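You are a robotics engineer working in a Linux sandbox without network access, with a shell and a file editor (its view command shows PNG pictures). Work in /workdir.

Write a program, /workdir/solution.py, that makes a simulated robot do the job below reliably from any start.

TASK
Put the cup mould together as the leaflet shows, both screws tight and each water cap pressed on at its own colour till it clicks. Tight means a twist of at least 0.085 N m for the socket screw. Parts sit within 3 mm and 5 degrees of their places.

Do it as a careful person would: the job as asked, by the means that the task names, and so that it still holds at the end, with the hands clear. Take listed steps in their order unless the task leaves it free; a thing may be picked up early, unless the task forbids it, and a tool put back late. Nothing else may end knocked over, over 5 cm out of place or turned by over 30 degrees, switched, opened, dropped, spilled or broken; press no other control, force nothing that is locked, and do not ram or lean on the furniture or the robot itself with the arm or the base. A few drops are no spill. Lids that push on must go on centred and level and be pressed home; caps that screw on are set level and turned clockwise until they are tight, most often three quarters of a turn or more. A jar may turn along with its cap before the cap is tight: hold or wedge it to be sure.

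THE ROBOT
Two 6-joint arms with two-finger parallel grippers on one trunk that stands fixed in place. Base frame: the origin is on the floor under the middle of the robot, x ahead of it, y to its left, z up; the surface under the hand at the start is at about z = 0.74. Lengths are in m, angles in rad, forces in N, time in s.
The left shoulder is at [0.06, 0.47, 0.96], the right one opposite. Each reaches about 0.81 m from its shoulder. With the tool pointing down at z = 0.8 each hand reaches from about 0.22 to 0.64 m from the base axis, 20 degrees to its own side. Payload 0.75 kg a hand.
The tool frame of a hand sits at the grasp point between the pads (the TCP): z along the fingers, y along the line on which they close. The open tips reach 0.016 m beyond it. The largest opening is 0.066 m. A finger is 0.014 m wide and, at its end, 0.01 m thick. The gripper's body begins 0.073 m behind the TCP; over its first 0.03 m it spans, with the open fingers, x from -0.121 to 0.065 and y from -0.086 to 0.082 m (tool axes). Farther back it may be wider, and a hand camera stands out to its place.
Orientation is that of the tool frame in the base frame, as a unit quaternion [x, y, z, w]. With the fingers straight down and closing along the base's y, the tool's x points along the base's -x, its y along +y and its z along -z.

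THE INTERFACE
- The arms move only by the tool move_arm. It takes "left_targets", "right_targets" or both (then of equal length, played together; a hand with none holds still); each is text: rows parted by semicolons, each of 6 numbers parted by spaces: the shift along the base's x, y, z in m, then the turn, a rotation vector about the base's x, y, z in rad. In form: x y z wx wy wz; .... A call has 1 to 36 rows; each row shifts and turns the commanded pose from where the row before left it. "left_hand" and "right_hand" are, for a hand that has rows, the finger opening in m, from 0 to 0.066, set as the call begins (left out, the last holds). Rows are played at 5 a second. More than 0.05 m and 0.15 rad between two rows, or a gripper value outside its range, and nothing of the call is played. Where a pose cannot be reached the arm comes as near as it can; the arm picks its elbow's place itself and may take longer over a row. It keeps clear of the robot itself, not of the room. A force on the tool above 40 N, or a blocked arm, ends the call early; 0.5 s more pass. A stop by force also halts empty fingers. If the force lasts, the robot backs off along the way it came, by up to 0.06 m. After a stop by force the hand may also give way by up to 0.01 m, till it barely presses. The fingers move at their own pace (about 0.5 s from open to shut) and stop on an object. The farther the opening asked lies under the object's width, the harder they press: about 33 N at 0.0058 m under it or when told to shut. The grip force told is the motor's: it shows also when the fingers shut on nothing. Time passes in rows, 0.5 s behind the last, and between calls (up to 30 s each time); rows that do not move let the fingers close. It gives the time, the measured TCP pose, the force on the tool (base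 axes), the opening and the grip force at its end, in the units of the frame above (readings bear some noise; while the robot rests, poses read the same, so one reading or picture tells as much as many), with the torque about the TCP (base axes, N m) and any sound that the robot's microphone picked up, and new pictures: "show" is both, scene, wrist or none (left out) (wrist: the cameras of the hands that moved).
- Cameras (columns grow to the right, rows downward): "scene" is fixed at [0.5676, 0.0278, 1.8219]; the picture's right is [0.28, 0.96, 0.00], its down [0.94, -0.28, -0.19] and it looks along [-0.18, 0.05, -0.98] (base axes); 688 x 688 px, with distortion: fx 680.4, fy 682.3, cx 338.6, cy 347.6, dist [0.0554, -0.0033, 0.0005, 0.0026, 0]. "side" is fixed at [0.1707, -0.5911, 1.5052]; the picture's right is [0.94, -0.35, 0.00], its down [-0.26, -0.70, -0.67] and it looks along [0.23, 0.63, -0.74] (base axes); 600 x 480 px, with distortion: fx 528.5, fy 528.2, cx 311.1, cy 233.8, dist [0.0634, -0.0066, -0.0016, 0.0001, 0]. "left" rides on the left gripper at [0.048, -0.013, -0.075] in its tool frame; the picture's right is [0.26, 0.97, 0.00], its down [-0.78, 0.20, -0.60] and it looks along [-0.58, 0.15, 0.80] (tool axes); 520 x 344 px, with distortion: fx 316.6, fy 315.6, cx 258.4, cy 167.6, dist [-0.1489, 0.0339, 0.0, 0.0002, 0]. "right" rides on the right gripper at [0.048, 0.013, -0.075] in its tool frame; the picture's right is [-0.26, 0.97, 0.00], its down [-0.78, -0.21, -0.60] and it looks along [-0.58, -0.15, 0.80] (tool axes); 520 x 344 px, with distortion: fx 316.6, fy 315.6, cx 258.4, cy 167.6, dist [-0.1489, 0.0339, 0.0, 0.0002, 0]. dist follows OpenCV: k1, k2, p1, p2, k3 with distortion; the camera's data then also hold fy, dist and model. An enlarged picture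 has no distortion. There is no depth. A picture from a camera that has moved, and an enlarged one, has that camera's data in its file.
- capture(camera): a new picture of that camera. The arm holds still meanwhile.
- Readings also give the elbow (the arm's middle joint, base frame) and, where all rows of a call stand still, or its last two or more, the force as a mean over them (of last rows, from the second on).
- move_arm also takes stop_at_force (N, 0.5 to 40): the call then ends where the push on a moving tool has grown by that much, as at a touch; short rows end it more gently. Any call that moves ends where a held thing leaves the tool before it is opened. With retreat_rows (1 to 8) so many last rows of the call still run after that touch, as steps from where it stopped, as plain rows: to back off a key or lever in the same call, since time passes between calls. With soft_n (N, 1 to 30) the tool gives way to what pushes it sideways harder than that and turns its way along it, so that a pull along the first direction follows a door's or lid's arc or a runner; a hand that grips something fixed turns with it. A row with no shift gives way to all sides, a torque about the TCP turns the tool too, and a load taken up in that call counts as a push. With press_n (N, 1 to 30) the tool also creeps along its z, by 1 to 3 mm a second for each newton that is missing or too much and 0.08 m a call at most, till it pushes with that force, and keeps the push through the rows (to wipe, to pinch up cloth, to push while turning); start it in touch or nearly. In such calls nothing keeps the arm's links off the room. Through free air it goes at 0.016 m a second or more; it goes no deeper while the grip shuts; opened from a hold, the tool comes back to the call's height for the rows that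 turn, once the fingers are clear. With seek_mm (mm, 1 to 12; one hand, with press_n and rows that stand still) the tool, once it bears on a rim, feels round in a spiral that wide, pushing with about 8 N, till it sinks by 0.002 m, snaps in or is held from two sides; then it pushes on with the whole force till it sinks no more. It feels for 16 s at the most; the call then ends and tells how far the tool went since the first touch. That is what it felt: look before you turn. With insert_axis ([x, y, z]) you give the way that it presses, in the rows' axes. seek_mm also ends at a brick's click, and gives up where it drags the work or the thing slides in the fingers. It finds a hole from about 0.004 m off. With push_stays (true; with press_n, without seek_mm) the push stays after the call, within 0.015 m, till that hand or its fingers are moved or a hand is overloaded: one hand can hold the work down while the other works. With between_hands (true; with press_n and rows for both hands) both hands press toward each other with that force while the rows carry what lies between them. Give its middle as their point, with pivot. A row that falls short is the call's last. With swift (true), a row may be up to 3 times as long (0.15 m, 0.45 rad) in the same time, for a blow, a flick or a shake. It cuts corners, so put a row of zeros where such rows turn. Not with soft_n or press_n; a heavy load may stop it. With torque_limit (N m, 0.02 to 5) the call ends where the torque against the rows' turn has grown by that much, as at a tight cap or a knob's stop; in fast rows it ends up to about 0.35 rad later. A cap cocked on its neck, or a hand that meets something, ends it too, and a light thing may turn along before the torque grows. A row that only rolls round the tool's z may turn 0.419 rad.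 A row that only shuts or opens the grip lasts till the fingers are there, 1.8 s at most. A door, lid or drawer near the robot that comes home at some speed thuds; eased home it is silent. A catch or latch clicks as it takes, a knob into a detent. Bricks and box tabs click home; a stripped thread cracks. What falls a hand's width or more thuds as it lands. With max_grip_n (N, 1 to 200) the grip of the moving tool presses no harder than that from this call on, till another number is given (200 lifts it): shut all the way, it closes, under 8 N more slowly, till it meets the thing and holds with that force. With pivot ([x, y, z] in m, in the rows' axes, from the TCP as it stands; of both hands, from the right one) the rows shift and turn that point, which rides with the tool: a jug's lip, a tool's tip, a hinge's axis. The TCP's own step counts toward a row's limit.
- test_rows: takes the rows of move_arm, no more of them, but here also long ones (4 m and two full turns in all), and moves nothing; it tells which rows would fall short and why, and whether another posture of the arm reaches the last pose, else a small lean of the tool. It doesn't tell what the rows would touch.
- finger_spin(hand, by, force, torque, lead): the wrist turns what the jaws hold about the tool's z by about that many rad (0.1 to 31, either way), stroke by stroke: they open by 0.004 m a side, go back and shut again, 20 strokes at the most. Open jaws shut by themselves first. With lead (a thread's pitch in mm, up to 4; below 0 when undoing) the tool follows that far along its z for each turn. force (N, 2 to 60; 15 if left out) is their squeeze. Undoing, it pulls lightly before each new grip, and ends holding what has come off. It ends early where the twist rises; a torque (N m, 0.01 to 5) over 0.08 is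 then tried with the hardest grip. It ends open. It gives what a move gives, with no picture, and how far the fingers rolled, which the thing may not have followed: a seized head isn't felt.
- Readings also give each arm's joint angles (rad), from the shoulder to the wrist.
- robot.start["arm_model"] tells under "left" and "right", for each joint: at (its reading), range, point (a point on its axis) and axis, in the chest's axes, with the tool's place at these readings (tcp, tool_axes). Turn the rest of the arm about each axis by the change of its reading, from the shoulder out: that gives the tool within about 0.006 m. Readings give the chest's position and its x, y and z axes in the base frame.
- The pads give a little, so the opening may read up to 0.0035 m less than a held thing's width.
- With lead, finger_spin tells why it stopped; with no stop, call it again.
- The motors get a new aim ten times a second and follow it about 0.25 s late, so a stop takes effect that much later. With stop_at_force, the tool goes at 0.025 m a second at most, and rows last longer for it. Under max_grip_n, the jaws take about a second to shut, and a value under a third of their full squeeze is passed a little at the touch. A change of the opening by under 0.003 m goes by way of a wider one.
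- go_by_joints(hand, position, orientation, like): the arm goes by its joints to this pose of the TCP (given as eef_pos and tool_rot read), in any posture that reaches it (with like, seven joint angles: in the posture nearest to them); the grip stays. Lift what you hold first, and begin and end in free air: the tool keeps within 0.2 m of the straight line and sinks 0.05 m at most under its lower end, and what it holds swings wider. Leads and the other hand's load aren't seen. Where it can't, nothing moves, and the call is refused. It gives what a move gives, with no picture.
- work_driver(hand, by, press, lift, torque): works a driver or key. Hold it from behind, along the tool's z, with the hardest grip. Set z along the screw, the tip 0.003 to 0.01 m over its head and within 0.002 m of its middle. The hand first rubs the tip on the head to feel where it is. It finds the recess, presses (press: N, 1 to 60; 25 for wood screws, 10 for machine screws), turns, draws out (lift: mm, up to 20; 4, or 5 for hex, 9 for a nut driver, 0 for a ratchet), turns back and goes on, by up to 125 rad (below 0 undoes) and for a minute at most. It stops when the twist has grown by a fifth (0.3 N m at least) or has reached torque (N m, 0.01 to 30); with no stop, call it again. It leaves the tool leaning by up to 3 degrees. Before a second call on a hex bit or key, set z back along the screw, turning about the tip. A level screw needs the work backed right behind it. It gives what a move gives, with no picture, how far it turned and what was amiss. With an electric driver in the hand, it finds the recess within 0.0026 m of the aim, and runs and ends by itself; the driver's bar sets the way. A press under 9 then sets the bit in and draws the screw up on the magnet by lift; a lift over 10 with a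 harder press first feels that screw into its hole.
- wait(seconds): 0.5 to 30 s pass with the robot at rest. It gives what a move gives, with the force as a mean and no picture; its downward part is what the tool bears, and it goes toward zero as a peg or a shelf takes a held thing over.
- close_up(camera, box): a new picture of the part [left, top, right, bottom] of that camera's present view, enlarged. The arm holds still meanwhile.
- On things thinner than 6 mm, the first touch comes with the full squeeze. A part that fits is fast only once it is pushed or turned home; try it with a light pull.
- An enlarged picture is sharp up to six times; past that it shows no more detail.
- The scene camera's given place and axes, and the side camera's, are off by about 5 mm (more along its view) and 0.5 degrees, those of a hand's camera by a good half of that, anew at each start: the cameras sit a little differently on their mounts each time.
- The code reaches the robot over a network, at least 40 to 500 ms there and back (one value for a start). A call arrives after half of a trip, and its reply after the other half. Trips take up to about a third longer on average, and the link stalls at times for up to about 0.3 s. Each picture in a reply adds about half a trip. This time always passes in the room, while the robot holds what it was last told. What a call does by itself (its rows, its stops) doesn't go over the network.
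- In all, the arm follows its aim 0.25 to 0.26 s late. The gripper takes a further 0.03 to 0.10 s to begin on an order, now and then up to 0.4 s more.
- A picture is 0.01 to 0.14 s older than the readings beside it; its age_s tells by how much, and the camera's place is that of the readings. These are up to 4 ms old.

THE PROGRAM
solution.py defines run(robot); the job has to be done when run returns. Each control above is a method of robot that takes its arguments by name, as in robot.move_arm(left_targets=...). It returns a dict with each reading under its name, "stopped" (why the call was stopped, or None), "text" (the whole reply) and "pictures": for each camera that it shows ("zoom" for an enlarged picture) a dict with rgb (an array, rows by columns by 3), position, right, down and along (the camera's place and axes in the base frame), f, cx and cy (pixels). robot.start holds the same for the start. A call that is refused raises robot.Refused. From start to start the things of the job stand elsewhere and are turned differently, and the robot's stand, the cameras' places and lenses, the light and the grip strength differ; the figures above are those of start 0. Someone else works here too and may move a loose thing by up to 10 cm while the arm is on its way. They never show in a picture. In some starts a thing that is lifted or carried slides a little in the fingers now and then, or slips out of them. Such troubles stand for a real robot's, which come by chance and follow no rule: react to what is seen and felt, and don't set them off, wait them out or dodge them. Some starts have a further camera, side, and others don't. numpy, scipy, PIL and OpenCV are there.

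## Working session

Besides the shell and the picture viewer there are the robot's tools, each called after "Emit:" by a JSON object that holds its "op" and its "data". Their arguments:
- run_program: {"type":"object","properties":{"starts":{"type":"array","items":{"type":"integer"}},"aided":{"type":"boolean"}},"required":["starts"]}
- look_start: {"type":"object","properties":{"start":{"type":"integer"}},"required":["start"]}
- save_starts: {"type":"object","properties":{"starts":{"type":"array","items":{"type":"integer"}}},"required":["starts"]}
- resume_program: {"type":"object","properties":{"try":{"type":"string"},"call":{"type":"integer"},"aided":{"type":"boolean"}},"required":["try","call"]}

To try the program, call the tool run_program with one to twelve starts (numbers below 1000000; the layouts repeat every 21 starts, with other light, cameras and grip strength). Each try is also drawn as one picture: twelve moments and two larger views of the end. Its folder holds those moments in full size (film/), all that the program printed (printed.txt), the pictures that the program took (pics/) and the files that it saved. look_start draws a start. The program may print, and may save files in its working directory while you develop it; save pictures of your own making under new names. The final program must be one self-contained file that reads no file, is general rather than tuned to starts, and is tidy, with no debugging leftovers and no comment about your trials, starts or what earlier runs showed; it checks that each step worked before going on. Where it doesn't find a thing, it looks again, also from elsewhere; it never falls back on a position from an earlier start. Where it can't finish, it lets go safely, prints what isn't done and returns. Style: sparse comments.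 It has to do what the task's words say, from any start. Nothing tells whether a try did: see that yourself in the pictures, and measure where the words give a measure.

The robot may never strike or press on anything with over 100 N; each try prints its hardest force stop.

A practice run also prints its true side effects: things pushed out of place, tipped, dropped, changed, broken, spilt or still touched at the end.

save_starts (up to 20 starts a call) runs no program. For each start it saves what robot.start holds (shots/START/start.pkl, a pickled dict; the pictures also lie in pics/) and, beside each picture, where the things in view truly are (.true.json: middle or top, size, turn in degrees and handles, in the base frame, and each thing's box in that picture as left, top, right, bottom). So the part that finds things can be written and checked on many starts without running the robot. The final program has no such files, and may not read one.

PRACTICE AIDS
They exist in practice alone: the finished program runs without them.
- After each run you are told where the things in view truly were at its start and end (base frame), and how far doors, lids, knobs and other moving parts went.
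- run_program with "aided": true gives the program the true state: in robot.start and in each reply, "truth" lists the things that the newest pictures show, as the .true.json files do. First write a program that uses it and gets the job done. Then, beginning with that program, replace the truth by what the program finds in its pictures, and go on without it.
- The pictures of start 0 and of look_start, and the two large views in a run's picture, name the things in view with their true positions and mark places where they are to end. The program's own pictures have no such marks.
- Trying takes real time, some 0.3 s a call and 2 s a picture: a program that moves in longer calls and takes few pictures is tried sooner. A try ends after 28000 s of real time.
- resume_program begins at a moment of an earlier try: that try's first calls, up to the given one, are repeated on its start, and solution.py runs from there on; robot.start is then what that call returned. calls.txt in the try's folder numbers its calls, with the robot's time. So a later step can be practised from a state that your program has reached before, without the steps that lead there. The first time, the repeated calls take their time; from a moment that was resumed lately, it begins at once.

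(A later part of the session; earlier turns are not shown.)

```bash
cd /workdir && cat src/arm.py
```

```text
OPEN = 0.066
PINCH = np.array([0.0041, 0, 0.0125])
TRAVEL = TABLE + 0.185
REACH = 0.596
STAND = (0.17, 0.825)
LOWEST = np.array([-3.0, -1.6, 0.48, -3.0, 0.22, -3.0])
HIGHEST = np.array([3.0, 1.21, 3.0, 3.0, 2.15, 3.0])
BAND = np.array([1.8, 12.5, 6.5, 2.2, 2.8, 3.0]) * 1e-3
GIVE = np.array([0, 2.1, 1.9, 14, 7.7, 0]) * 1e-3
JERK = np.array([0.8, 2.0, 2.2, 0.9, 1.7, 1.0]) * 1e-3
TICK = 1.534e-3
LOCAL = np.array([0.0005] * 3 + [0.0012] * 3)
ERRORS = np.r_[0.02, 0.012, 0.012, 0.06, 0.04, 0.04, [0.007] * 3, [0.002] * 3, LOCAL]


class Trouble(Exception):
    """A step did not work."""


def lever(r):
    """Carries a small motion, shift and turn, over to a point r away."""
    return np.block([[np.eye(3), np.cross(np.eye(3), r).T], [np.zeros((3, 3)), np.eye(3)]])


def raised(T, height):
    return pose(p=height * UP) @ T


def backed(T, distance):
    return T @ pose(p=-distance * UP)


def spaced(length):
    return np.linspace(0, length, 1 + int(np.ceil(length / 0.015)))


def straight(A, B, step):
    x = small_motion(B @ inv(A), A[:3, 3])
    n = 1 + int(max(np.linalg.norm(x[:3]) / step, np.linalg.norm(x[3:]) / 0.11))
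    return [motion(x * k / n, A[:3, 3]) @ A for k in range(1, n + 1)]


class Arm:
    """One arm. It learns its joints' friction from the readings, and where the hand truly is from pictures."""

    def __init__(self, robot, side):
        self.robot, self.side, self.reading = robot, side, robot.start
        self.load = self.hold = self.grip = self.shown = None
        self.push, self.opening, self.retreat, self.clicks, self.mishaps = 0.0, OPEN, (0, 0), 0, Counter()
        self.aim = fk(side, self.q + 0.7 * self.sag(self.q))
        self.band = BAND.copy()
        self.friction_cov = np.array([np.diag([0.004, b / 5]) ** 2 for b in BAND])
        self.errors, self.cov = np.zeros(18), np.diag(ERRORS ** 2)
        told = pose(Rotation.from_quat(self.read("tool_rot")).as_matrix(), self.read("eef_pos"))
        self.mount = inv(told) @ View(robot.start["pictures"][side]).T

    def read(self, name):
        return self.reading[f"{self.side}_{name}"]

    @property
    def q(self):
        return np.delete(self.read("joint angles"), 2) * JOINT_SIGN[self.side]

    @property
    def width(self):
        return self.read("gripper_width")

    def holds(self, kind):
        return self.load is not None and self.load.kind == kind

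    def sag(self, q):
        """How far each joint's aim must lead to bear the weight of the arm and its load, and to push down."""
        T, points, axes = chain(self.side, q)
        load = (MASS.get(self.load.kind, 0) if self.load else 0) - self.push / 9.81
        masses = ((0.8, points[1:3].mean(0), 1), (0.7, points[2:4].mean(0), 2), (1.2, apply(T, -0.12 * UP), 5),
                  (load, apply(T, PINCH), 5))
        return GIVE * sum(9.81 * m * (np.cross(at - points, UP) * axes).sum(1) * (np.arange(6) <= last)
                          for m, at, last in masses)

    def tool(self, q=None):
        e = self.errors
        T = motion(e[6:12], SHOULDER[self.side]) @ fk(self.side, (self.q if q is None else q) + e[:6])
        return motion(e[12:], T[:3, 3]) @ T

    def held(self):
        return self.tool() @ self.grip

    def nominal(self, T):
        T = T.copy()
        T[..., :3, 3] -= self.errors[12:15]
        T[..., :3, :3] = rot(-self.errors[15:]) @ T[..., :3, :3]
        return inv(motion(self.errors[6:12], SHOULDER[self.side])) @ T

    def joints(self, T):
        return ik(self.side, self.nominal(T)) - self.errors[:6]

    def meets_body(self, T):
        """Whether the hand comes near the robot's stand or the arm's own foot."""
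        T, foot = self.nominal(T), SHOULDER[self.side]
        meets, near = np.array(np.linalg.norm(wrist(self.side, T)[..., :2], axis=-1) < 0.2), T[..., 0, 3] < 0.41
        x, y, z = np.moveaxis(apply_each(T[near], hand_points(self.side, OPEN, 30)).astype(np.float32), -1, 0)
        stand = np.hypot(np.maximum(x - STAND[0], 0), np.maximum(z - STAND[1], 0)) < 0.032
        meets[near] |= (stand | (np.hypot(x - foot[0], y - foot[1]) < 0.125)).any(-1)
        return meets

    def reaches(self, T):
        q = self.joints(T)
        fit = np.array(((q > LOWEST) & (q < HIGHEST)).all(-1) & (q[..., 2] + self.errors[2] > LOWEST[2]))
        fit[fit] = ~self.meets_body(T[fit])
        return fit

    def slopes(self, q, point):
        """How the hand moves at the point with each of the hidden errors."""
        to_point = lever(point - fk(self.side, q)[:3, 3])
        return np.hstack([to_point @ jacobian(self.side, q), lever(point - SHOULDER[self.side]), to_point])

    def learn(self, q, point, x, C):
        """Takes in that the hand was seen x, with covariance C, away from where it was thought to be."""
        H = self.slopes(q, point)
        gain = self.cov @ H.T @ np.linalg.inv(H @ self.cov @ H.T + C)
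        self.errors = self.errors + gain @ x
        self.cov = self.cov - gain @ H @ self.cov

    def forget(self, before, after):
        keep = np.r_[np.ones(12), np.full(6, np.exp(-np.linalg.norm(after - before) / 0.5))]
        self.errors, self.cov = self.errors * keep, self.cov * np.outer(keep, keep)
        J = jacobian(self.side, after) * (after != before) * 0.3 * TICK
        self.cov[12:, 12:] += np.diag((1 - keep[12:] ** 2) * LOCAL ** 2) + J @ J.T

    def call(self, control, **arguments):
        before = self.q
        self.reading = control(**arguments)
        self.clicks += bool(re.search("heard.*(click|snap)", self.reading["text"]))
        self.forget(before, self.q)

    def lose_aim(self):
        """A stop sets the aim to the measured pose, from which the arm sinks as far as friction lets it."""
        self.push = 0.0
        sag = self.sag(self.q)
        self.aim = fk(self.side, self.q + sag - np.clip(sag, -self.band, self.band))
        self.friction_cov[:, 0, 0] = (2 * BAND + 0.005) ** 2

    def play(self, aims, opening=None, **options):
        rows = []
        for T in aims:
            x = small_motion(T @ inv(self.aim), self.aim[:3, 3])
            n = 1 + int(max(np.linalg.norm(x[:3]) / 0.049, np.linalg.norm(x[3:]) / 0.148))
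            rows += [" ".join(f"{v:.7f}" for v in x / n)] * n
            self.aim = T
        if opening is not None:
            options[f"{self.side}_hand"] = float(np.clip(opening, 0, OPEN))
        for i in range(0, len(rows), 36):
            self.call(self.robot.move_arm, **{f"{self.side}_targets": ";".join(rows[i:i + 36])}, **options)
            if self.reading["stopped"] or "out of reach" in self.reading["text"]:
                self.lose_aim()
                raise Trouble(f"the {self.side} arm was stopped: {self.reading['stopped'] or 'out of reach'}")

    def follow(self, path, opening=None, free=True, push=0.0, **options):
        """Goes through these joint angles, each joint's aim leading by what its friction takes, and eases to rest."""
        start = last = self.q
        aims = [ik(self.side, self.aim)]
        command, way = aims[0] - self.sag(start), np.zeros(6)
        self.push = push
        for q in path:
            moves = np.abs(q - last) > 0.3 * TICK
            way = np.where(moves, np.sign(q - last), way)
            last = np.where(moves, q, last)
            command = np.where(moves, q + way * self.band, command)
            aims.append(command + self.sag(last))
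        while np.abs(aims[-1] - aims[-2]).max() > 0.004:
            aims.insert(-1, (aims[-1] + aims[-2]) / 2)
        self.play([fk(self.side, q) for q in aims[1:] + aims[-1:]], opening, **options)
        LOG.append((self.side, free, start, last, way, command, self.q, self.band.copy(), len(path)))  #D
        if free and not push:
            self.learn_friction(command - self.q - way * self.band, way, np.linalg.norm(last - start))

    def learn_friction(self, misses, way, distance):
        command = ik(self.side, self.aim)
        for j, P in enumerate(self.friction_cov):
            P += np.diag([0.003, 0.05 * BAND[j]]) ** 2 * (0.01 + min(distance, 1.5))
            if way[j]:
                h = np.array([1, way[j]])
                gain = P @ h / (h @ P @ h + JERK[j] ** 2)
                command[j] -= gain[0] * misses[j]
                self.band[j] = np.clip(self.band[j] + gain[1] * misses[j], 0.5 * BAND[j], 1.7 * BAND[j])
                P -= np.outer(gain, h @ P)
        self.aim = fk(self.side, command)

    def go(self, poses, opening=None, free=True, **options):
        self.follow([self.joints(T) for T in poses], opening, free, **options)

    def line(self, T, step=0.02, opening=None, free=True, **options):
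        self.go(straight(self.tool(), T, step), opening, free, **options)

    def rub(self, point, push, radius, shift=np.zeros(3)):
        """Pushes down while the point slides by shift and circles. Shoulder and elbow keep their aims."""
        joints = [0, 3, 4, 5]
        J = self.slopes(self.q, point)[:, joints] * np.array([1, 1, 0.3, 0.05, 0.05, 0.08])[:, None]
        steps = np.zeros((6, 3))
        steps[joints] = np.linalg.pinv(J)[:, :3]
        sizes = np.r_[0, 0, 0.5, [1] * 9, 0.5, 0] if radius else np.zeros(3)
        places = [shift * min(1, k / 3) + radius * size * rz(k * np.pi / 4)[:, 0] for k, size in enumerate(sizes)]
        self.follow([self.q + steps @ p for p in places], free=False, push=push)

    def slant(self, point):
        """How the point moves, for each unit that it rises, when the shoulder alone moves."""
        way = self.slopes(self.q, point)[:3, 1]
        return way / way[2]

    def dip(self, point, depth):
        """Lowers the point by the shoulder alone, so that the other joints add no scatter."""
        step = -depth / self.slopes(self.q, point)[2, 1] * np.eye(6)[1]
        self.follow([self.q + k * step for k in (0.5, 1)], free=False)

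    def relax(self, opening=None):
        self.push = 0.0
        self.play([fk(self.side, self.q + self.sag(self.q))] * 2, opening)

    def set_fingers(self, opening, **options):
        self.play([self.aim] * 2, opening, **options)

    def settle(self, T, point, slack, tries):
        """Brings the hand to T, within slack at the point, by as few joints as will do: each adds its own scatter."""
        for attempt in range(tries + 1):
            error = small_motion(T @ inv(self.tool()), point) / slack
            if np.linalg.norm(error) < 1 or attempt == tries:
                return np.linalg.norm(error) < 1
            J = self.slopes(self.q, point)[:, :6] / slack[:, None]
            options = []
            for joints in (list(c) for n in range(1, 7) for c in combinations(range(6), n)):
                step = np.zeros(6)
                step[joints] = np.linalg.lstsq(J[:, joints], error, rcond=None)[0]
                options.append((((error - J @ step) ** 2).sum() + ((J * JERK)[:, joints] ** 2).sum(), step))
            self.follow([self.q + min(options, key=first)[1]])

    def polar(self, T):
        """The wrist's bearing and distance from the shoulder, the tool's height, its heading off that bearing, its lean."""
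        x, y, _ = wrist(self.side, T)
        bearing, heading = np.arctan2(y, x), np.arctan2(-T[0, 1], T[1, 1])
        lean = np.arctan2(T[:3, 2] @ rz(heading)[:, 0], -T[2, 2])
        roll = ik(self.side, T)[5]
        return np.array([bearing, np.hypot(x, y), T[2, 3], wrap(heading - bearing + roll) - roll, lean])

    def from_polar(self, c):
        R = tool_rot(c[0] + c[3], c[4])
        return pose(R, [*(SHOULDER[self.side] + c[1] * rz(c[0])[:, 0] + HAND * R[:, 2])[:2], c[2]])

    def ascent(self, T, height):
        """Poses from T straight up by height, drawn in where that is out of reach."""
        poses = np.array([raised(T, z) for z in spaced(max(height, 0))])
        W = wrist(self.side, self.nominal(poses))
        out, most = np.hypot(W[:, 0], W[:, 1]), np.clip(np.linalg.norm(W[0]), REACH, REACH + 0.002)
        poses[:, :2, 3] -= W[:, :2] * np.maximum(1 - np.sqrt(most ** 2 - W[:, 2] ** 2) / out, 0)[:, None]
        return list(poses)

    def way_up(self, T, lift=0.0, back=0.0):
        """Poses from T up by lift, back along the fingers, and on up to travelling height."""
        way = self.ascent(T, lift)
        way += [backed(way[-1], d) for d in spaced(back)[1:]]
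        return way + self.ascent(way[-1], TRAVEL + 0.035 * self.holds("key") - way[-1][2, 3])[1:]

    def sweep(self, *stations):
        poses = []
        for a, b in zip(stations, stations[1:]):
            d = np.abs(b - a)
            n = 1 + int(max(np.hypot(0.7 * d[0], np.hypot(d[1], d[2])) / 0.04, (d[0] + d[3] + d[4]) / 0.13))
            poses += [self.from_polar(a + (b - a) * k / n) for k in range(1, n + 1)]
        return poses

    def folded(self, bearing):
        """A resting pose near the shoulder; the bearing counts outward."""
        bearing *= np.sign(SHOULDER[self.side][1])
        return pose(tool_rot(bearing), SHOULDER[self.side] + rz(bearing) @ (0.26, 0, 0.02))

    def shadow(self, T, eye):
        """The share of the table that the arm, with its hand at T, hides from the eye."""
        joints = chain(self.side, ik(self.side, T))[1]
        P = np.vstack([np.linspace(a, b, 8) for a, b in zip(joints[1:4], [*joints[2:4], T[:3, 3]])])
        rays = grid((X, 0.24, 0.02), (Y, 0.5, 0.02)) + (0.48, 0, TABLE) - eye
        misses = np.linalg.norm(np.cross(rays[:, None], P - eye), axis=2).min(1) / np.linalg.norm(rays, axis=1)
        return np.mean(misses < 0.07)

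    def view(self):
        view = View(self.robot.capture(camera=self.side)["pictures"][self.side])
        view.q, view.told = self.q, view.T
        view.T = self.tool() @ self.mount
        snapshot(self)  #D
        return view

    def enlarge(self, view, point, width):
        """An enlarged picture, about that wide at the point, of the view just taken."""
        extent = np.array([view.w, view.h]) * np.clip(width / pixel_size(view, point) / view.w, 1 / 6, 1)
        corner = np.clip(view.project(point) - extent / 2, 0, (view.w, view.h) - extent)
        box = [int(b) for b in (*corner, *(corner + extent))]
        near = View(self.robot.close_up(camera=self.side, box=box)["pictures"]["zoom"])
        near.T = view.T @ inv(view.told) @ near.T
        return near

    def own_fingers(self, q=None):
        return fingers(self.width, 1.0), self.tool(q)

    def calibrate_mount(self, views):
        """Finds where the camera truly sits on the hand from the open fingers in its pictures."""
        shape, here = fingers(self.width), np.eye(4)
        shifts, found = grid(*[(e, 0.011, 0.001) for e in np.eye(3)]), []
        for view in views:
            view.T = self.mount
        E = outline(views[0], shape, here)
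        start = shifts[sum(shift_scores(view, E, here, shifts, 3) for view in views).argmax()]
        for view in views:
            D = align(view, [(shape, here)], [], self.mount[:3, 3], [0.003] * 3 + [0.005] * 3, start=np.r_[start, 0, 0, 0])[0]
            found.append(small_motion(D, self.mount[:3, 3]))
        self.mount = inv(motion(np.median(found, 0), self.mount[:3, 3])) @ self.mount

    def lost_load(self):
        return self.width < self.hold.width - 0.0055

    def feel_load(self):
        if self.lost_load():
            raise Trouble(f"the {self.load.kind} has slipped from the fingers")

    def check_grip(self, view):
        """Measures how the part sits in the fingers; if it shows worse than before, it may have slid."""
        self.feel_load()
        thing, tool = self.load, self.tool()
        held, pinch, across = tool @ self.grip, apply(tool, PINCH), tool[:3, 1]
        up = held[:3, 2]
        ahead = np.cross(across, up)
        shifts = [0.0008 * ahead, 0.0001 * across, 0.0006 * up]
        turns = [0.002 * ahead, 0.015 * across, (1e-6 if thing.round else 0.003) * up]
        spread = np.array([np.r_[s, 0, 0, 0] for s in shifts] + [np.r_[0, 0, 0, t] for t in turns]).T

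        def fit(reaches, rise=0.0, tilt=0.0):
            T = motion(np.r_[rise * up, tilt * across], pinch) @ held
            D, share, _ = align(view, [(thing.solids, T)], [self.own_fingers()], pinch, spread, reaches, spacing=2.0)
            return share, D @ T

        share, T = fit((3, 2, 2))
        if share < min(self.shown - 0.06, 0.8) or share < 0.55:
            starts = [(rise, 0) for rise in np.arange(0.006, -0.02, -0.003)] + [(0, tilt) for tilt in (-0.14, -0.07, 0.07, 0.14)]
            other = max((fit((8, 6, 4, 3, 2, 2), *start) for start in starts), key=first)
            log("   wide", round(share, 2), round(other[0], 2), (small_motion(other[1] @ inv(held), pinch) * 1e3).round(1))  #D
            if other[0] > share + 0.06:
                share, T = other
        thing.T, self.grip, self.shown = T, inv(tool) @ T, share
        x = small_motion(inv(self.first_grip) @ self.grip, np.zeros(3))  #D
        log("   in hand", round(share, 2), (x[:3] * 1e3).round(2), np.degrees(x[3:]).round(2))  #D

    def locate(self, view, bodies, hiding=(), doubt=0.0):
        """Finds the hand from where known things show in its picture; doubt is how well they are known."""
        view.T = self.tool(view.q) @ self.mount
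        eye, hiding = view.T[:3, 3], [self.own_fingers(view.q), *hiding]
        E = scene_outline(view, bodies, hiding, 7)
        if len(E) < 40:
            return 0.0
        H = self.slopes(view.q, eye)
        prior = 4 * H @ self.cov @ H.T + np.diag([(doubt + 0.0004) ** 2] * 3 + [0.001 ** 2] * 3)
        shift, turn = (np.sqrt(np.trace(prior[k, k]) / 3) for k in (slice(3), slice(3, 6)))
        reach = min(0.04, 1.5 * (shift + 0.2 * turn))
        start, reaches = np.zeros(6), (8, 6, 4, 3, 2, 2)
        if reach > 0.005:
            right, down, along = view.T[:3, :3].T
            shifts = grid((right, reach, 0.003), (down, reach, 0.003), (along, reach / 2, 0.007))
            fits = []
            for spin in grid((along, min(0.11, 1.5 * turn), 0.035)):
                scores = shift_scores(view, E, motion(np.r_[0, 0, 0, spin], eye), shifts, 6)
                fits.append((scores.max(), np.r_[shifts[scores.argmax()], spin]))
            start, reaches = max(fits, key=first)[1], (14, 12, 10, *reaches)
            prior += np.diag([0.003 ** 2] * 3 + [0.015 ** 2] * 3)
        D, share, C = align(view, bodies, hiding, eye, np.linalg.cholesky(prior), reaches, start)
        x = small_motion(inv(D), eye)
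        log("   locate", len(E), round(share, 2), (small_motion(inv(D), self.tool(view.q)[:3, 3]) * 1e3).round(1), round(reach * 1e3, 1))  #D
        if share > 0.55:
            self.learn(view.q, eye, x, C + np.diag([doubt ** 2 + 1e-9] * 3 + [(2 * doubt) ** 2 + 1e-8] * 3))
            view.T = self.tool(view.q) @ self.mount
        return share
```

```bash
cd /workdir && dev/L 024_start34 | grep -n "" | sed -n '/ core /,$p' | cut -c1-200 | head -75; tail -22 runs/024_start34/calls.txt | cut -c1-260
```

```text
11:[11 p8 16s 125r 27c] found core 0.85 [ 0.3522 -0.1297 0.74 ] [-0. 0. 1.]
12:[11 p8 16s 125r 27c] found insert 0.83 [ 0.4125 -0.0658 0.74 ] [-0. 0. 1.]
13:[11 p8 16s 125r 27c] found insert 0.78 [ 0.3416 -0.0495 0.74 ] [-0. 0. 1.]
14:[11 p8 16s 125r 27c] found core 0.71 [ 0.6352 -0.2226 0.74 ] [-0. 0. 1.]
15:[11 p8 16s 125r 27c] found blue cap 0.69 [0.3281 0.2969 0.74 ] [-0. -0. 1.]
16:[11 p8 16s 125r 27c] found pillar 0.62 [0.645 0.1937 0.744 ] [-0. -0. 1.]
17:[11 p8 16s 125r 27c] found pillar 0.62 [0.6449 0.2387 0.744 ] [-0. 0. 1.]
18:[11 p8 16s 125r 27c] found bush 0.58 [0.4889 0.3613 0.74 ] [ 0. -0. 1.]
19:[11 p8 16s 125r 27c] found red cap 0.51 [0.3074 0.2229 0.74 ] [ 0. -0. 1.]
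20:[11 p8 16s 127r 28c] spots 133
21:[11 p8 16s 127r 28c] found screw 0.72 [ 0.6329 -0.0235 0.74 ] [-0. -0. 1.]
22:[11 p8 16s 127r 28c] found screw 0.67 [0.6745 0.1603 0.74 ] [-0. -0. 1.]
23:[11 p8 16s 127r 28c] missing []
24:[21 p13 70s 154r 30c] locate 823 0.9 [ -2. 2.4 -1.8 -9.3 -39.7 41.3] 40.0
25:[21 p13 70s 156r 30c] locate 769 0.91 [ 0.3 1.1 1.1 1.1 -1.1 -0.9] 3.5
26:[21 p13 70s 157r 31c] locate 907 0.89 [ 0.7 -0.6 1.1 -2.7 -2.5 -0.3] 2.9
27:[21 p13 70s 158r 31c] locate 974 0.86 [ 0.8 -0.9 2.7 -1. 0.7 0.2] 2.6
28:[21 p13 70s 160r 32c] locate 583 0.91 [ 0.2 0.4 -0. 2.2 2. -3. ] 1.9
29:[21 p13 70s 160r 32c] still there stripper 0.83 0.62 [-0. -0.3]
30:[21 p13 70s 160r 32c] still there cavity 0.7 0.7 [-0.4 -0.1]
31:[21 p13 70s 160r 32c] still there pillar 0.59 0.71 [ 1.6 -0.2]
32:[21 p13 70s 160r 32c] still there bush 0.61 1.0 [ 0.3 -0.3]
33:[21 p13 70s 161r 32c] still there ring 0.78 0.96 [ 1.3 -0.5]
34:[21 p13 70s 161r 32c] still there ring 0.82 0.62 [ 0.3 -1. ]
35:[21 p13 70s 161r 32c] still there insert 0.71 0.06 [0. 0.]
36:[21 p13 70s 161r 32c] still there pillar 0.51 0.71 [ 3.5 -0.6]
37:[21 p13 70s 161r 32c] still there pillar 0.0 0.0 [0. 0.]
38:[21 p13 70s 161r 32c] still there bush 0.65 0.53 [0.9 0.5]
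39:[21 p13 70s 161r 32c] still there screw 0.44 0.72 [1.9 1.5]
40:[21 p13 70s 162r 32c] still there stripper 0.83 0.6 [-0.8 -1.1]
41:[21 p13 70s 162r 32c] still there ring 0.76 0.91 [-1.1 -0.7]
42:[21 p13 70s 162r 32c] still there collar 0.84 0.59 [-0.6 -1.2]
43:[21 p13 70s 162r 32c] still there pillar 0.51 0.69 [-0.7 -1.3]
44:[21 p13 70s 163r 32c] still there bush 0.62 0.42 [-0.5 -1.3]
45:[21 p13 70s 163r 32c] still there screw 0.0 0.0 [0. 0.]
46:[21 p13 70s 163r 32c] still there ring 0.76 0.97 [-0.6 1.8]
47:[21 p13 70s 163r 32c] still there ring 0.7 0.45 [0. 1.8]
48:[21 p13 70s 163r 32c] still there collar 0.83 0.9 [0.2 1.2]
49:[21 p13 70s 163r 33c] still there pillar 0.0 0.0 [0. 0.]
50:[21 p13 70s 163r 33c] still there pillar 0.6 0.71 [0.4 0.9]
51:[21 p13 70s 163r 33c] still there screw 0.0 0.0 [0. 0.]
52:[21 p13 70s 164r 33c] still there ring 0.8 0.46 [-1. 0.6]
53:[21 p13 70s 164r 33c] still there collar 0.82 0.81 [-0.8 0.3]
54:[21 p13 70s 164r 33c] still there insert 0.64 1.0 [-0.8 1.2]
55:[21 p13 70s 164r 33c] still there bush 0.55 1.0 [-0.3 -0.3]
56:[32 p18 107s 186r 35c] locate 947 0.86 [ -8.5 14.8 0.8 73.5 4.4 -55.6] 40.0
57:[32 p18 107s 187r 36c] locate 990 0.91 [-1.2 -1.4 -0.4 2.7 -0.3 0.7] 3.0
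58:[32 p18 107s 188r 36c] locate 1002 0.82 [ 0.6 -0.7 -0.4 -3.7 1.4 0.2] 2.4
59:[32 p18 107s 190r 37c] locate 1047 0.86 [ 1.7 3. 1.5 -0.6 -1.5 2.5] 2.9
60:[32 p18 107s 191r 37c] locate 170 0.9 [ 1.6 1.7 -0.5 -0.4 -0.5 0.6] 2.4
61:[32 p18 107s 191r 37c] still there core 0.66 1.0 [-0.3 -0.6]
62:[32 p18 107s 191r 37c] still there screw 0.0 0.0 [0. 0.]
63:[32 p18 107s 191r 37c] still there ring 0.76 0.93 [-1. -0.8]
64:[32 p18 107s 191r 37c] still there ring 0.85 1.0 [-0.4 -0.3]
65:[32 p18 107s 192r 37c] still there collar 0.83 0.48 [-0.5 -0.4]
66:[32 p18 107s 192r 37c] still there blue cap 0.0 0.0 [0. 0.]
67:[32 p18 107s 192r 37c] still there red cap 0.75 0.69 [-0.6 0.1]
68:[32 p18 107s 192r 37c] still there screw 0.0 0.0 [0. 0.]
69:[32 p18 107s 192r 37c] still there ring 0.0 0.0 [ 1.3 -1.2]
70:[32 p18 107s 192r 38c] still there collar 0.83 0.81 [ 0.8 -0.8]
71:[32 p18 107s 192r 38c] still there pillar 0.0 0.0 [0. 0.]
72:[32 p18 107s 192r 38c] still there red cap 0.0 0.0 [0. 0.]
73:[32 p18 107s 192r 38c] still there screw 0.0 0.0 [0. 0.]
74:[32 p18 107s 193r 38c] still there ring 0.75 0.89 [0.1 1. ]
75:[32 p18 107s 193r 38c] still there ring 0.82 1.0 [-0.3 0.8]
76:[32 p18 107s 193r 38c] still there collar 0.83 0.97 [-0.1 1.1]
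77:[32 p18 107s 193r 38c] still there insert 0.54 1.0 [-0.2 1. ]
78:[32 p18 107s 193r 38c] still there insert 0.64 0.94 [0. 1.]
79:[32 p18 107s 193r 38c] still there collar 0.84 1.0 [-0.3 -0.3]
80:[32 p18 107s 193r 38c] still there blue cap 0.63 1.0 [-0.4 0.5]
81:[32 p18 107s 193r 38c] still there red cap 0.69 0.92 [-0.2 0.6]
82:[32 p18 107s 217r 46c] core right 46.0 [(np.float64(0.8), np.float64(-0.13), 0.044, 0.055, 0.025, 0.0), (np.float64(5.6), np.float64(2.49), 0.044, 0.055, 0.03, 0.0)] [ 0.6352 -0.2226 0.74 ] [0.5084
83:[34 p19 126s 225r 46c] locate 123 0.88 [-1.2 1.2 0.4 -0.5 6.1 -6. ] 5.0
84:[34 p19 126s 225r 46c] seen core 0.62 [ 0.6 -0.5 -0. ]
85:[36 p20 129s 228r 47c] locate 137 0.88 [ 0. -0.3 -0. -1. 4. 4.6] 4.4
53 160.8 s move_arm
54 162.0 s move_arm
55 163.3 s move_arm
56 164.6 s move_arm
57 168.5 s move_arm
58 168.7 s capture
59 172.3 s move_arm
60 175.0 s move_arm
61 176.5 s move_arm
62 176.6 s capture
63 179.2 s move_arm
64 180.7 s move_arm
65 183.0 s move_arm
66 185.3 s move_arm
67 187.0 s move_arm
68 188.8 s move_arm
69 190.5 s move_arm
70 192.4 s move_arm
71 194.7 s move_arm
72 196.4 s move_arm
73 198.9 s move_arm
74 201.2 s move_arm
```

View /workdir/runs/024_start34/film.png

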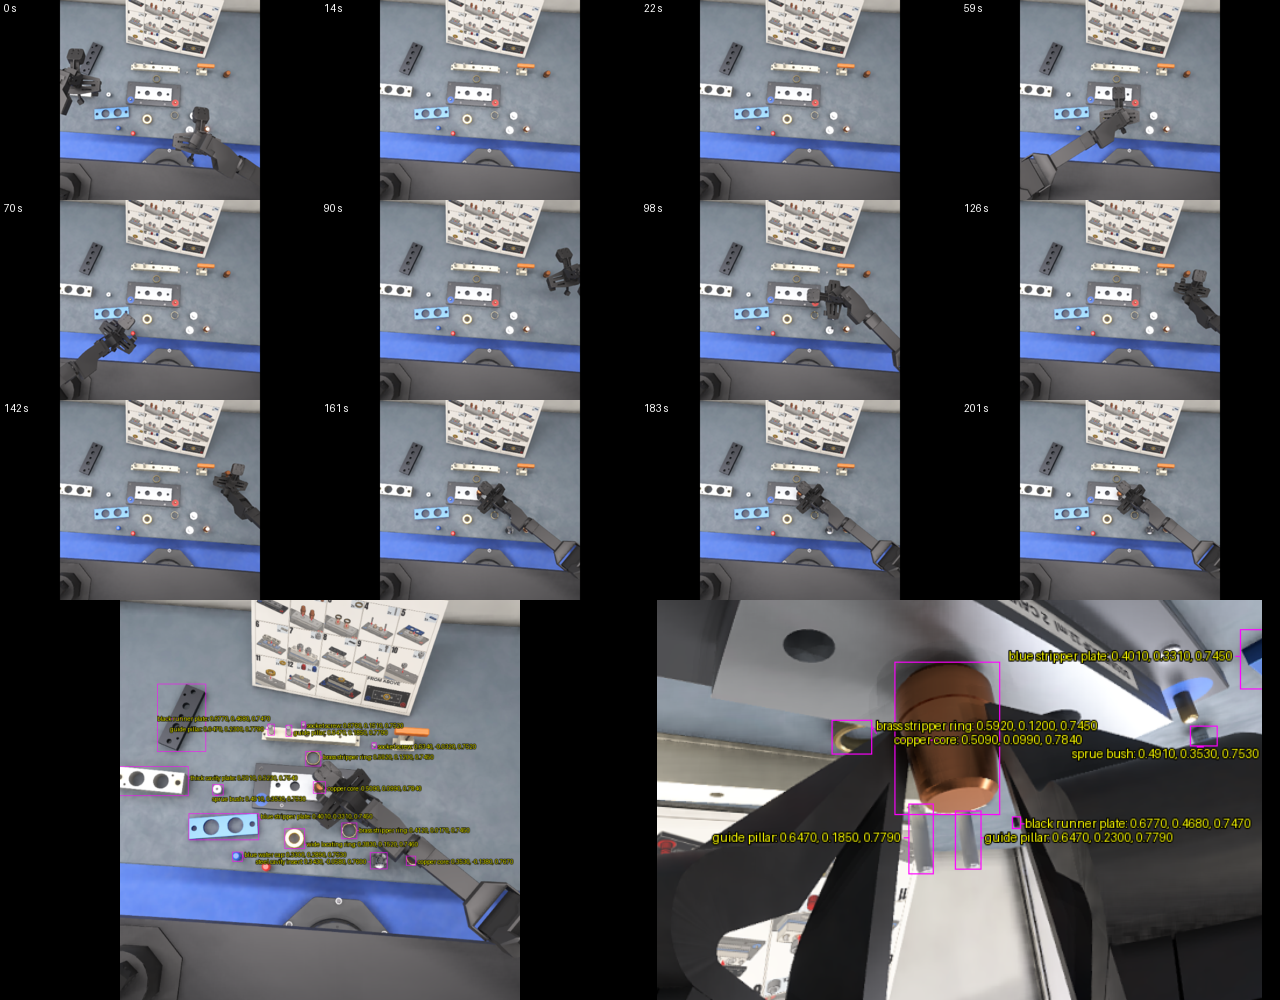

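```bash
cd /workdir && dev/L 024_start34 | sed -n '82,135p' | cut -c1-330
```

```text
[32 p18 107s 217r 46c] core right 46.0 [(np.float64(0.8), np.float64(-0.13), 0.044, 0.055, 0.025, 0.0), (np.float64(5.6), np.float64(2.49), 0.044, 0.055, 0.03, 0.0)] [ 0.6352 -0.2226 0.74 ] [0.5084 0.1083 0.752 ] True
[34 p19 126s 225r 46c] locate 123 0.88 [-1.2 1.2 0.4 -0.5 6.1 -6. ] 5.0
[34 p19 126s 225r 46c] seen core 0.62 [ 0.6 -0.5 -0. ]
[36 p20 129s 228r 47c] locate 137 0.88 [ 0. -0.3 -0. -1. 4. 4.6] 4.4
[36 p20 129s 228r 47c] seen core 0.64 [-0.1 0.2 0. ]
[36 p20 129s 228r 47c] room 4.0 4.0 [0. 0. 0.]
[42 p20 141s 235r 47c] at grasp [-1.1 1. 0.3 10.6 7.6 8.2]
[43 p20 142s 235r 47c] gripped 0.0288 32.7 [-0.8 0.5 0.4 10.5 3.4 6.3]
[44 p20 146s 239r 47c] lifted 0.0288 [2.3, 0.9, -6.5]
[45 p21 146s 241r 48c] wide 0.79 0.82 [ -0.8 0.1 -0.7 -6.7 -14.4 0.1]
[45 p21 146s 241r 48c] in hand 0.79 [-0.38 -0.18 -0.71] [-0.27 -0.71 -0. ]
[47 p22 152s 247r 48c] in hand 0.87 [-0.48 -0.26 -0.76] [-0.43 -0.77 -0. ]
[47 p22 152s 247r 48c] locate 264 0.96 [ 0.7 0.2 1.2 0.9 0.5 -3.3] 3.5
[49 p23 154s 249r 48c] in hand 0.87 [-0.23 -0.31 -0.74] [-0.52 -1.02 -0. ]
[49 p23 154s 249r 48c] locate 259 0.94 [-0.2 -0.2 -0.1 -1.4 -1.3 -0.3] 2.0
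[49 p23 154s 249r 48c] hover [ 0.17 -3.06 24.87 -0.26 -0.08 -0.3 ]
[55 p23 163s 256r 48c] ready [-1.25 -0.57 0.3 0.08 0.4 0.72] [-0.36 -1.4 ]
[56 p23 165s 257r 48c] touch [ 0.86 -0.82 22.93 0.03 -0.29 0.67] [-1.2, -1.7, 0.2]
[57 p23 168s 260r 48c] rubbed [-3.26 -0.28 10.29 0.06 1.08 0.86] [-6.0, -7.2, 0.6]
[58 p24 168s 262r 49c] wide 0.67 0.77 [ -0.1 -0.2 -0. 91.1 -62. -1.4]
[58 p24 168s 262r 49c] in hand 0.77 [ 2.8 -0.22 -0.54] [-0.27 -7.34 -0.04]
[58 p24 168s 262r 49c] locate 259 0.96 [ 0.3 0.5 1.2 1.5 -1.8 -2.1] 2.9
[58 p24 168s 262r 49c] now at [ 0.49 -0.12 11.51 0.33 -5.38 0.71]
[59 p24 172s 265r 49c] down [ 0.46 -1.01 7.32 0.18 -2.67 0. ] [-0.7, -0.3, -0.5]
[60 p24 175s 267r 49c] down [-0.26 0.12 5.47 -0.16 -2.63 -0.05] [8.4, 11.2, -1.3]
[61 p24 176s 268r 49c] pressed 6 [-0.39 -0.28 5.6 -0.35 -2.68 0.05] [9.0, 10.9, 2.9]
[62 p25 176s 269r 49c] in hand 0.72 [ 3.78 -0.17 -0.46] [-0.15 -9.12 -0.03]
[62 p25 176s 269r 49c] locate 250 0.95 [ 0.1 0.1 -0. 0.1 1.5 -1.6] 2.9
[62 p25 176s 269r 49c] sits [ 0.66 -0.19 5.54 -0.16 -4.44 -0.01]
[63 p25 179s 270r 49c] down [-1.96 -0.22 5.59 -0.09 -3.17 -0.1 ] [9.5, 12.4, -4.4]
[64 p25 181s 272r 49c] TEXT stopped in row 5 (right hand): the force on the tool passed its limit at 40 N (the readings are from after the stop); the commanded pose is now the measured one
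[64 p25 181s 272r 49c] TROUBLE the right arm was stopped: stopped in row 5 (right hand): the force on the tool passed its limit at 40 N (the readings are from after the stop); the commanded pose is now the measured one
[65 p25 183s 273r 49c] TEXT stopped in row 9 (right hand): the force on the tool passed its limit at 40 N (the readings are from after the stop); the commanded pose is now the measured one
[65 p25 183s 273r 49c] TROUBLE the right arm was stopped: stopped in row 9 (right hand): the force on the tool passed its limit at 40 N (the readings are from after the stop); the commanded pose is now the measured one
[66 p25 185s 276r 49c] TEXT stopped in row 8 (right hand): the force on the tool passed its limit at 40 N (the readings are from after the stop); the commanded pose is now the measured one
[66 p25 185s 276r 49c] TROUBLE the right arm was stopped: stopped in row 8 (right hand): the force on the tool passed its limit at 40 N (the readings are from after the stop); the commanded pose is now the measured one
[67 p25 187s 277r 49c] TEXT stopped in row 6 (right hand): the force on the tool passed its limit at 40 N (the readings are from after the stop); the commanded pose is now the measured one
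[67 p25 187s 277r 49c] TROUBLE the right arm was stopped: stopped in row 6 (right hand): the force on the tool passed its limit at 40 N (the readings are from after the stop); the commanded pose is now the measured one
[68 p25 189s 279r 49c] TEXT stopped in row 6 (right hand): the force on the tool passed its limit at 40 N (the readings are from after the stop); the commanded pose is now the measured one
[68 p25 189s 279r 49c] TROUBLE the right arm was stopped: stopped in row 6 (right hand): the force on the tool passed its limit at 40 N (the readings are from after the stop); the commanded pose is now the measured one
[69 p25 190s 280r 49c] TEXT stopped in row 6 (right hand): the force on the tool passed its limit at 40 N (the readings are from after the stop); the commanded pose is now the measured one
[69 p25 190s 280r 49c] TROUBLE the right arm was stopped: stopped in row 6 (right hand): the force on the tool passed its limit at 40 N (the readings are from after the stop); the commanded pose is now the measured one
[70 p25 192s 281r 49c] TEXT stopped in row 7 (right hand): the force on the tool passed its limit at 40 N (the readings are from after the stop); the commanded pose is now the measured one
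[70 p25 192s 281r 49c] TROUBLE the right arm was stopped: stopped in row 7 (right hand): the force on the tool passed its limit at 40 N (the readings are from after the stop); the commanded pose is now the measured one
[71 p25 195s 283r 50c] TEXT stopped in row 8 (right hand): the force on the tool passed its limit at 40 N (the readings are from after the stop); the commanded pose is now the measured one
[71 p25 195s 283r 50c] TROUBLE the right arm was stopped: stopped in row 8 (right hand): the force on the tool passed its limit at 40 N (the readings are from after the stop); the commanded pose is now the measured one
[72 p25 196s 284r 50c] TEXT stopped in row 6 (right hand): the force on the tool passed its limit at 40 N (the readings are from after the stop); the commanded pose is now the measured one
[72 p25 196s 284r 50c] TROUBLE the right arm was stopped: stopped in row 6 (right hand): the force on the tool passed its limit at 40 N (the readings are from after the stop); the commanded pose is now the measured one
[73 p25 199s 287r 50c] TEXT stopped in row 9 (right hand): the force on the tool passed its limit at 40 N (the readings are from after the stop); the commanded pose is now the measured one
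[73 p25 199s 287r 50c] TROUBLE the right arm was stopped: stopped in row 9 (right hand): the force on the tool passed its limit at 40 N (the readings are from after the stop); the commanded pose is now the measured one
[73 p25 199s 287r 50c] NOTE gave up: the right arm was stopped: stopped in row 9 (right hand): the force on the tool passed its limit at 40 N (the readings are from after the stop); the commanded pose is now the measured one
[74 p25 201s 288r 50c] TEXT stopped in row 9 (right hand): the force on the tool passed its limit at 40 N (the readings are from after the stop); the commanded pose is now the measured one
Traceback (most recent call last):
 File "solution.py", line 2795, in work
```

```bash
cd /workdir && dev/L 024_start39 | grep -n "screw \(left\|right\)" | cut -c1-260; dev/L 024_start39 | awk '/\[57[0-9] /,/\[600 /' | grep -v "still there" | cut -c1-250 | head -50
```

```text
499:[415 p113 895s 798r 108c] screw left 22.0 [(np.float64(14.0), np.float64(-0.8), 0.016, 0.055, 0.036, 0.0), (np.float64(1.5), np.float64(0.92), 0.024, 0.055, 0.025, 0.0)] [0.6209 0.0931 0.74 ] [0.5289 0.0748 0.81 ] True
518:[442 p122 955s 853r 123c] screw left 8.0 [(np.float64(0.4), np.float64(-0.53), 0.024, 0.055, 0.036, 0.0), (np.float64(1.5), np.float64(1.05), 0.024, 0.055, 0.025, 0.0)] [0.6041 0.1883 0.74 ] [0.496 0.1892 0.81 ] True
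548:[477 p138 1044s 944r 162c] screw left 29.0 [(np.float64(20.9), np.float64(-1.06), 0.016, 0.055, 0.036, 0.0), (np.float64(1.8), np.float64(1.44), 0.024, 0.055, 0.025, 0.0)] [0.6212 0.0924 0.74 ] [0.496 0.1892 0.81 ] True
567:[504 p147 1127s 997r 176c] screw left 41.0 [(np.float64(4.7), np.float64(0.0), 0.019, 0.055, 0.033, 0.0), (np.float64(8.0), np.float64(0.39), 0.024, 0.055, 0.025, 0.0)] [0.6083 0.1868 0.7429] [0.5289 0.0748 0.81 ] True
598:[585 p163 1290s 1120r 212c] screw left 22.0 [(np.float64(17.5), np.float64(-0.8), 0.016, 0.055, 0.036, 0.0), (np.float64(4.5), np.float64(1.05), 0.024, 0.055, 0.025, 0.0)] [0.6211 0.0924 0.74 ] [0.496 0.1892 0.81 ] True
617:[611 p172 1369s 1177r 229c] screw left 46.0 [(np.float64(1.8), np.float64(0.0), 0.024, 0.055, 0.033, 0.0), (np.float64(8.3), np.float64(1.44), 0.024, 0.055, 0.025, 0.0)] [0.6062 0.1831 0.7429] [0.5289 0.0748 0.81 ] True
677:[673 p189 1526s 1317r 245c] screw left 29.0 [(np.float64(25.7), np.float64(-1.18), 0.016, 0.055, 0.036, 0.0), (np.float64(10.8), np.float64(1.44), 0.024, 0.055, 0.025, 0.0)] [0.6226 0.0933 0.74 ] [0.496 0.1892 0.81 ] True
695:[699 p198 1586s 1362r 257c] screw left 22.0 [(np.float64(20.1), np.float64(-0.86), 0.016, 0.055, 0.036, 0.0), (np.float64(7.5), np.float64(1.05), 0.024, 0.055, 0.025, 0.0)] [0.6211 0.0931 0.74 ] [0.496 0.1892 0.81 ] True
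713:[728 p207 1654s 1410r 268c] screw left 29.0 [(np.float64(25.7), np.float64(-1.05), 0.016, 0.055, 0.036, 0.0), (np.float64(7.8), np.float64(1.44), 0.024, 0.055, 0.025, 0.0)] [0.6214 0.0931 0.74 ] [0.496 0.1892 0.81 ] True
731:[753 p216 1716s 1459r 282c] screw left 22.0 [(np.float64(22.9), np.float64(-0.8), 0.016, 0.055, 0.036, 0.0), (np.float64(10.5), np.float64(1.05), 0.024, 0.055, 0.025, 0.0)] [0.6211 0.0917 0.74 ] [0.496 0.1892 0.81 ] True
749:[786 p225 1791s 1507r 291c] screw left 29.0 [(np.float64(31.6), np.float64(-1.05), 0.016, 0.055, 0.036, 0.0), (np.float64(10.8), np.float64(1.44), 0.024, 0.055, 0.025, 0.0)] [0.6217 0.0938 0.74 ] [0.496 0.1892 0.81 ] True
[576 p157 1256s 1066r 181c] looking for ['screw']
[576 p157 1256s 1081r 191c] spots 69
[576 p157 1256s 1082r 191c] found screw 0.56 [0.6057 0.1838 0.7429] [-0.16 0.98 0.11]
[576 p157 1256s 1082r 191c] missing []
[576 p157 1256s 1082r 191c] change [0.656 0.232 0.74 ] 0.037
[578 p158 1278s 1092r 194c] locate 740 0.81 [ 0.6 -1.7 -0.1 -2.4 5.2 -0.2] 3.6
[581 p160 1286s 1097r 195c] locate 719 0.76 [ 0.5 1. -0.8 6. 5.6 2.5] 3.6
[584 p162 1290s 1100r 195c] locate 822 0.85 [ 0.1 0.4 0.1 5. 3.4 -0.5] 3.6
[585 p163 1290s 1116r 209c] postures [(0.38, -0.1, 1.0, 0.1), (0.38, -0.1, 1.0, 0.1), (0.2, 0.1, 1.0, 0.1), (0.19, -0.0, -0.0, -1.0), (0.18, 0.1, -1.0, 0.1)]
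[585 p163 1290s 1116r 209c] NOTE examined screw True 0.38 [0.6046 0.1949 0.7443] [-0.14 0.98 0.11]
[585 p163 1290s 1120r 212c] screw left 22.0 [(np.float64(17.5), np.float64(-0.8), 0.016, 0.055, 0.036, 0.0), (np.float64(4.5), np.float64(1.05), 0.024, 0.055, 0.025, 0.0)] [0.6211 0.0924 0.74 ] [0.496 0.1892 0.81 ] True
[587 p164 1316s 1128r 213c] locate 238 0.86 [-0.2 -1.3 0.8 -0.9 -2.2 1.6] 3.6
[587 p164 1316s 1128r 213c] seen screw 0.66 [-0.3 1.6 -0. ]
[589 p165 1319s 1130r 213c] locate 216 0.79 [ 0.3 0.5 0.6 -0. 2. 2.6] 3.6
[589 p165 1319s 1131r 213c] seen screw 0.65 [-0. -0.6 -0. ]
[589 p165 1319s 1131r 213c] room 1.5 3.0 [-1.9 2. -1.1]
[597 p165 1334s 1136r 213c] TEXT stopped in row 5 (left hand): the force on the tool passed its limit at 41 N (the readings are from after the stop); the commanded pose is now the measured one
[597 p165 1334s 1136r 213c] TROUBLE the left arm was stopped: stopped in row 5 (left hand): the force on the tool passed its limit at 41 N (the readings are from after the stop); the commanded pose is now the measured one
[601 p166 1342s 1141r 214c] locate 765 0.84 [ 0.8 -0.1 0.4 4. 3.4 -0.4] 3.6
[601 p166 1342s 1141r 214c] looking for ['screw']
[601 p166 1342s 1143r 216c] spots 16
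[601 p166 1342s 1143r 216c] found screw 0.48 [0.6196 0.0933 0.74 ] [-0. 0. 1.]
[601 p166 1342s 1143r 216c] missing []
[603 p167 1353s 1152r 219c] locate 632 0.81 [ 0.2 -1.5 -0.4 -2. 6.2 -0.6] 3.6
[606 p169 1358s 1156r 220c] locate 658 0.81 [ 0.8 -2.5 1.1 -4. 1.8 1.8] 3.7
[610 p171 1369s 1162r 221c] locate 638 0.85 [ 0.2 0.4 -0.8 4.1 5. 2.4] 3.8
[611 p172 1369s 1169r 224c] postures [(0.5, 0.0, 0.0, 1.0), (0.24, -0.0, -0.0, -1.0), (0.2, -0.5, 0.9, 0.1), (0.18, -0.1, 1.0, 0.1), (0.18, -0.1, 1.0, 0.1)]
[611 p172 1369s 1169r 224c] NOTE examined screw True 0.5 [0.6226 0.0933 0.752 ] [0. 0. 1.]
[611 p172 1369s 1177r 229c] screw left 46.0 [(np.float64(1.8), np.float64(0.0), 0.024, 0.055, 0.033, 0.0), (np.float64(8.3), np.float64(1.44), 0.024, 0.055, 0.025, 0.0)] [0.6062 0.1831 0.7429] [0.5289 0.0748 0.81 ] True
[613 p173 1386s 1184r 229c] locate 250 0.57 [-0.6 0.3 -1.1 -1.2 -1.9 -2.6] 3.7
[613 p173 1386s 1184r 229c] seen screw 0.57 [-0.3 0.6 0. ]
[615 p174 1389s 1186r 230c] locate 212 0.56 [ 0. -0.4 -0.5 -3.5 -3.9 -4.7] 3.6
[615 p174 1389s 1186r 230c] seen screw 0.57 [-0.2 0.4 -0. ]
[615 p174 1389s 1186r 230c] room 4.0 4.0 [0. 0. 0.]
[621 p174 1399s 1192r 230c] at grasp [-0.5 -1.2 -0. 13. -0.4 11.7]
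[622 p174 1400s 1192r 230c] gripped 0.0077 33.2 [ 0.9 0.7 1.1 12.8 -1.6 12.2]
[623 p174 1405s 1196r 230c] lifted 0.0077 [2.1, 0.1, -2.7]
[624 p175 1405s 1197r 230c] wide 0.68 0.73 [-0.1 0.8 -1.2 0.9 0.1 -0.1]
[624 p175 1405s 1197r 230c] in hand 0.68 [ 0.87 -0.04 0.69] [-0.01 0.32 -0. ]
[626 p176 1414s 1205r 231c] wide 0.56 0.59 [-0. -0. 0.3 11. 69.3 0.3]
[626 p176 1414s 1205r 231c] in hand 0.56 [ 1.68 -0.02 0.62] [-0. 0.28 -0. ]
[626 p176 1414s 1205r 231c] locate 256 0.88 [ 1. -0.3 0.2 3.6 2.6 1.3] 2.8
[626 p176 1414s 1205r 231c] top 1.0 [-0.06 0.05]
[627 p176 1417s 1209r 232c] posts 50 [array([-0.34, -0.04, 0.11]), array([ 0.01, -0.22, 0.13])]
[627 p176 1417s 1209r 233c] barred [-0.93 0.26 0.98 0. 0. ] [ 1.43 0.48 0.92 -1.17 0.9 ] 1.0 0.81 -0.001 0.012
[627 p176 1417s 1209r 233c] barred [-0.93 0.26 0.98 0. 0. ] [ 1.43 0.48 0.92 -1.17 0.9 ] 1.0 0.95 -0.014 0.012
[630 p177 1431s 1220r 234c] locate 478 0.81 [ 1.5 -1.8 0.3 0.2 -1.7 -1.4] 3.6
[631 p178 1431s 1222r 234c] target 0.9 [-0.17 1.47 -0.03]
[631 p178 1431s 1222r 234c] barred [ 1.43 0.48 0.92 -1.16 0.9 ] [0.52 0.57 0.92 1.24 0.7 ] 1.0 0.48 -0.014 0.012
[631 p178 1431s 1222r 234c] barred [ 1.43 0.48 0.92 -1.16 0.9 ] [0.52 0.57 0.92 1.24 0.7 ] 1.0 0.43 -0.014 0.012
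```

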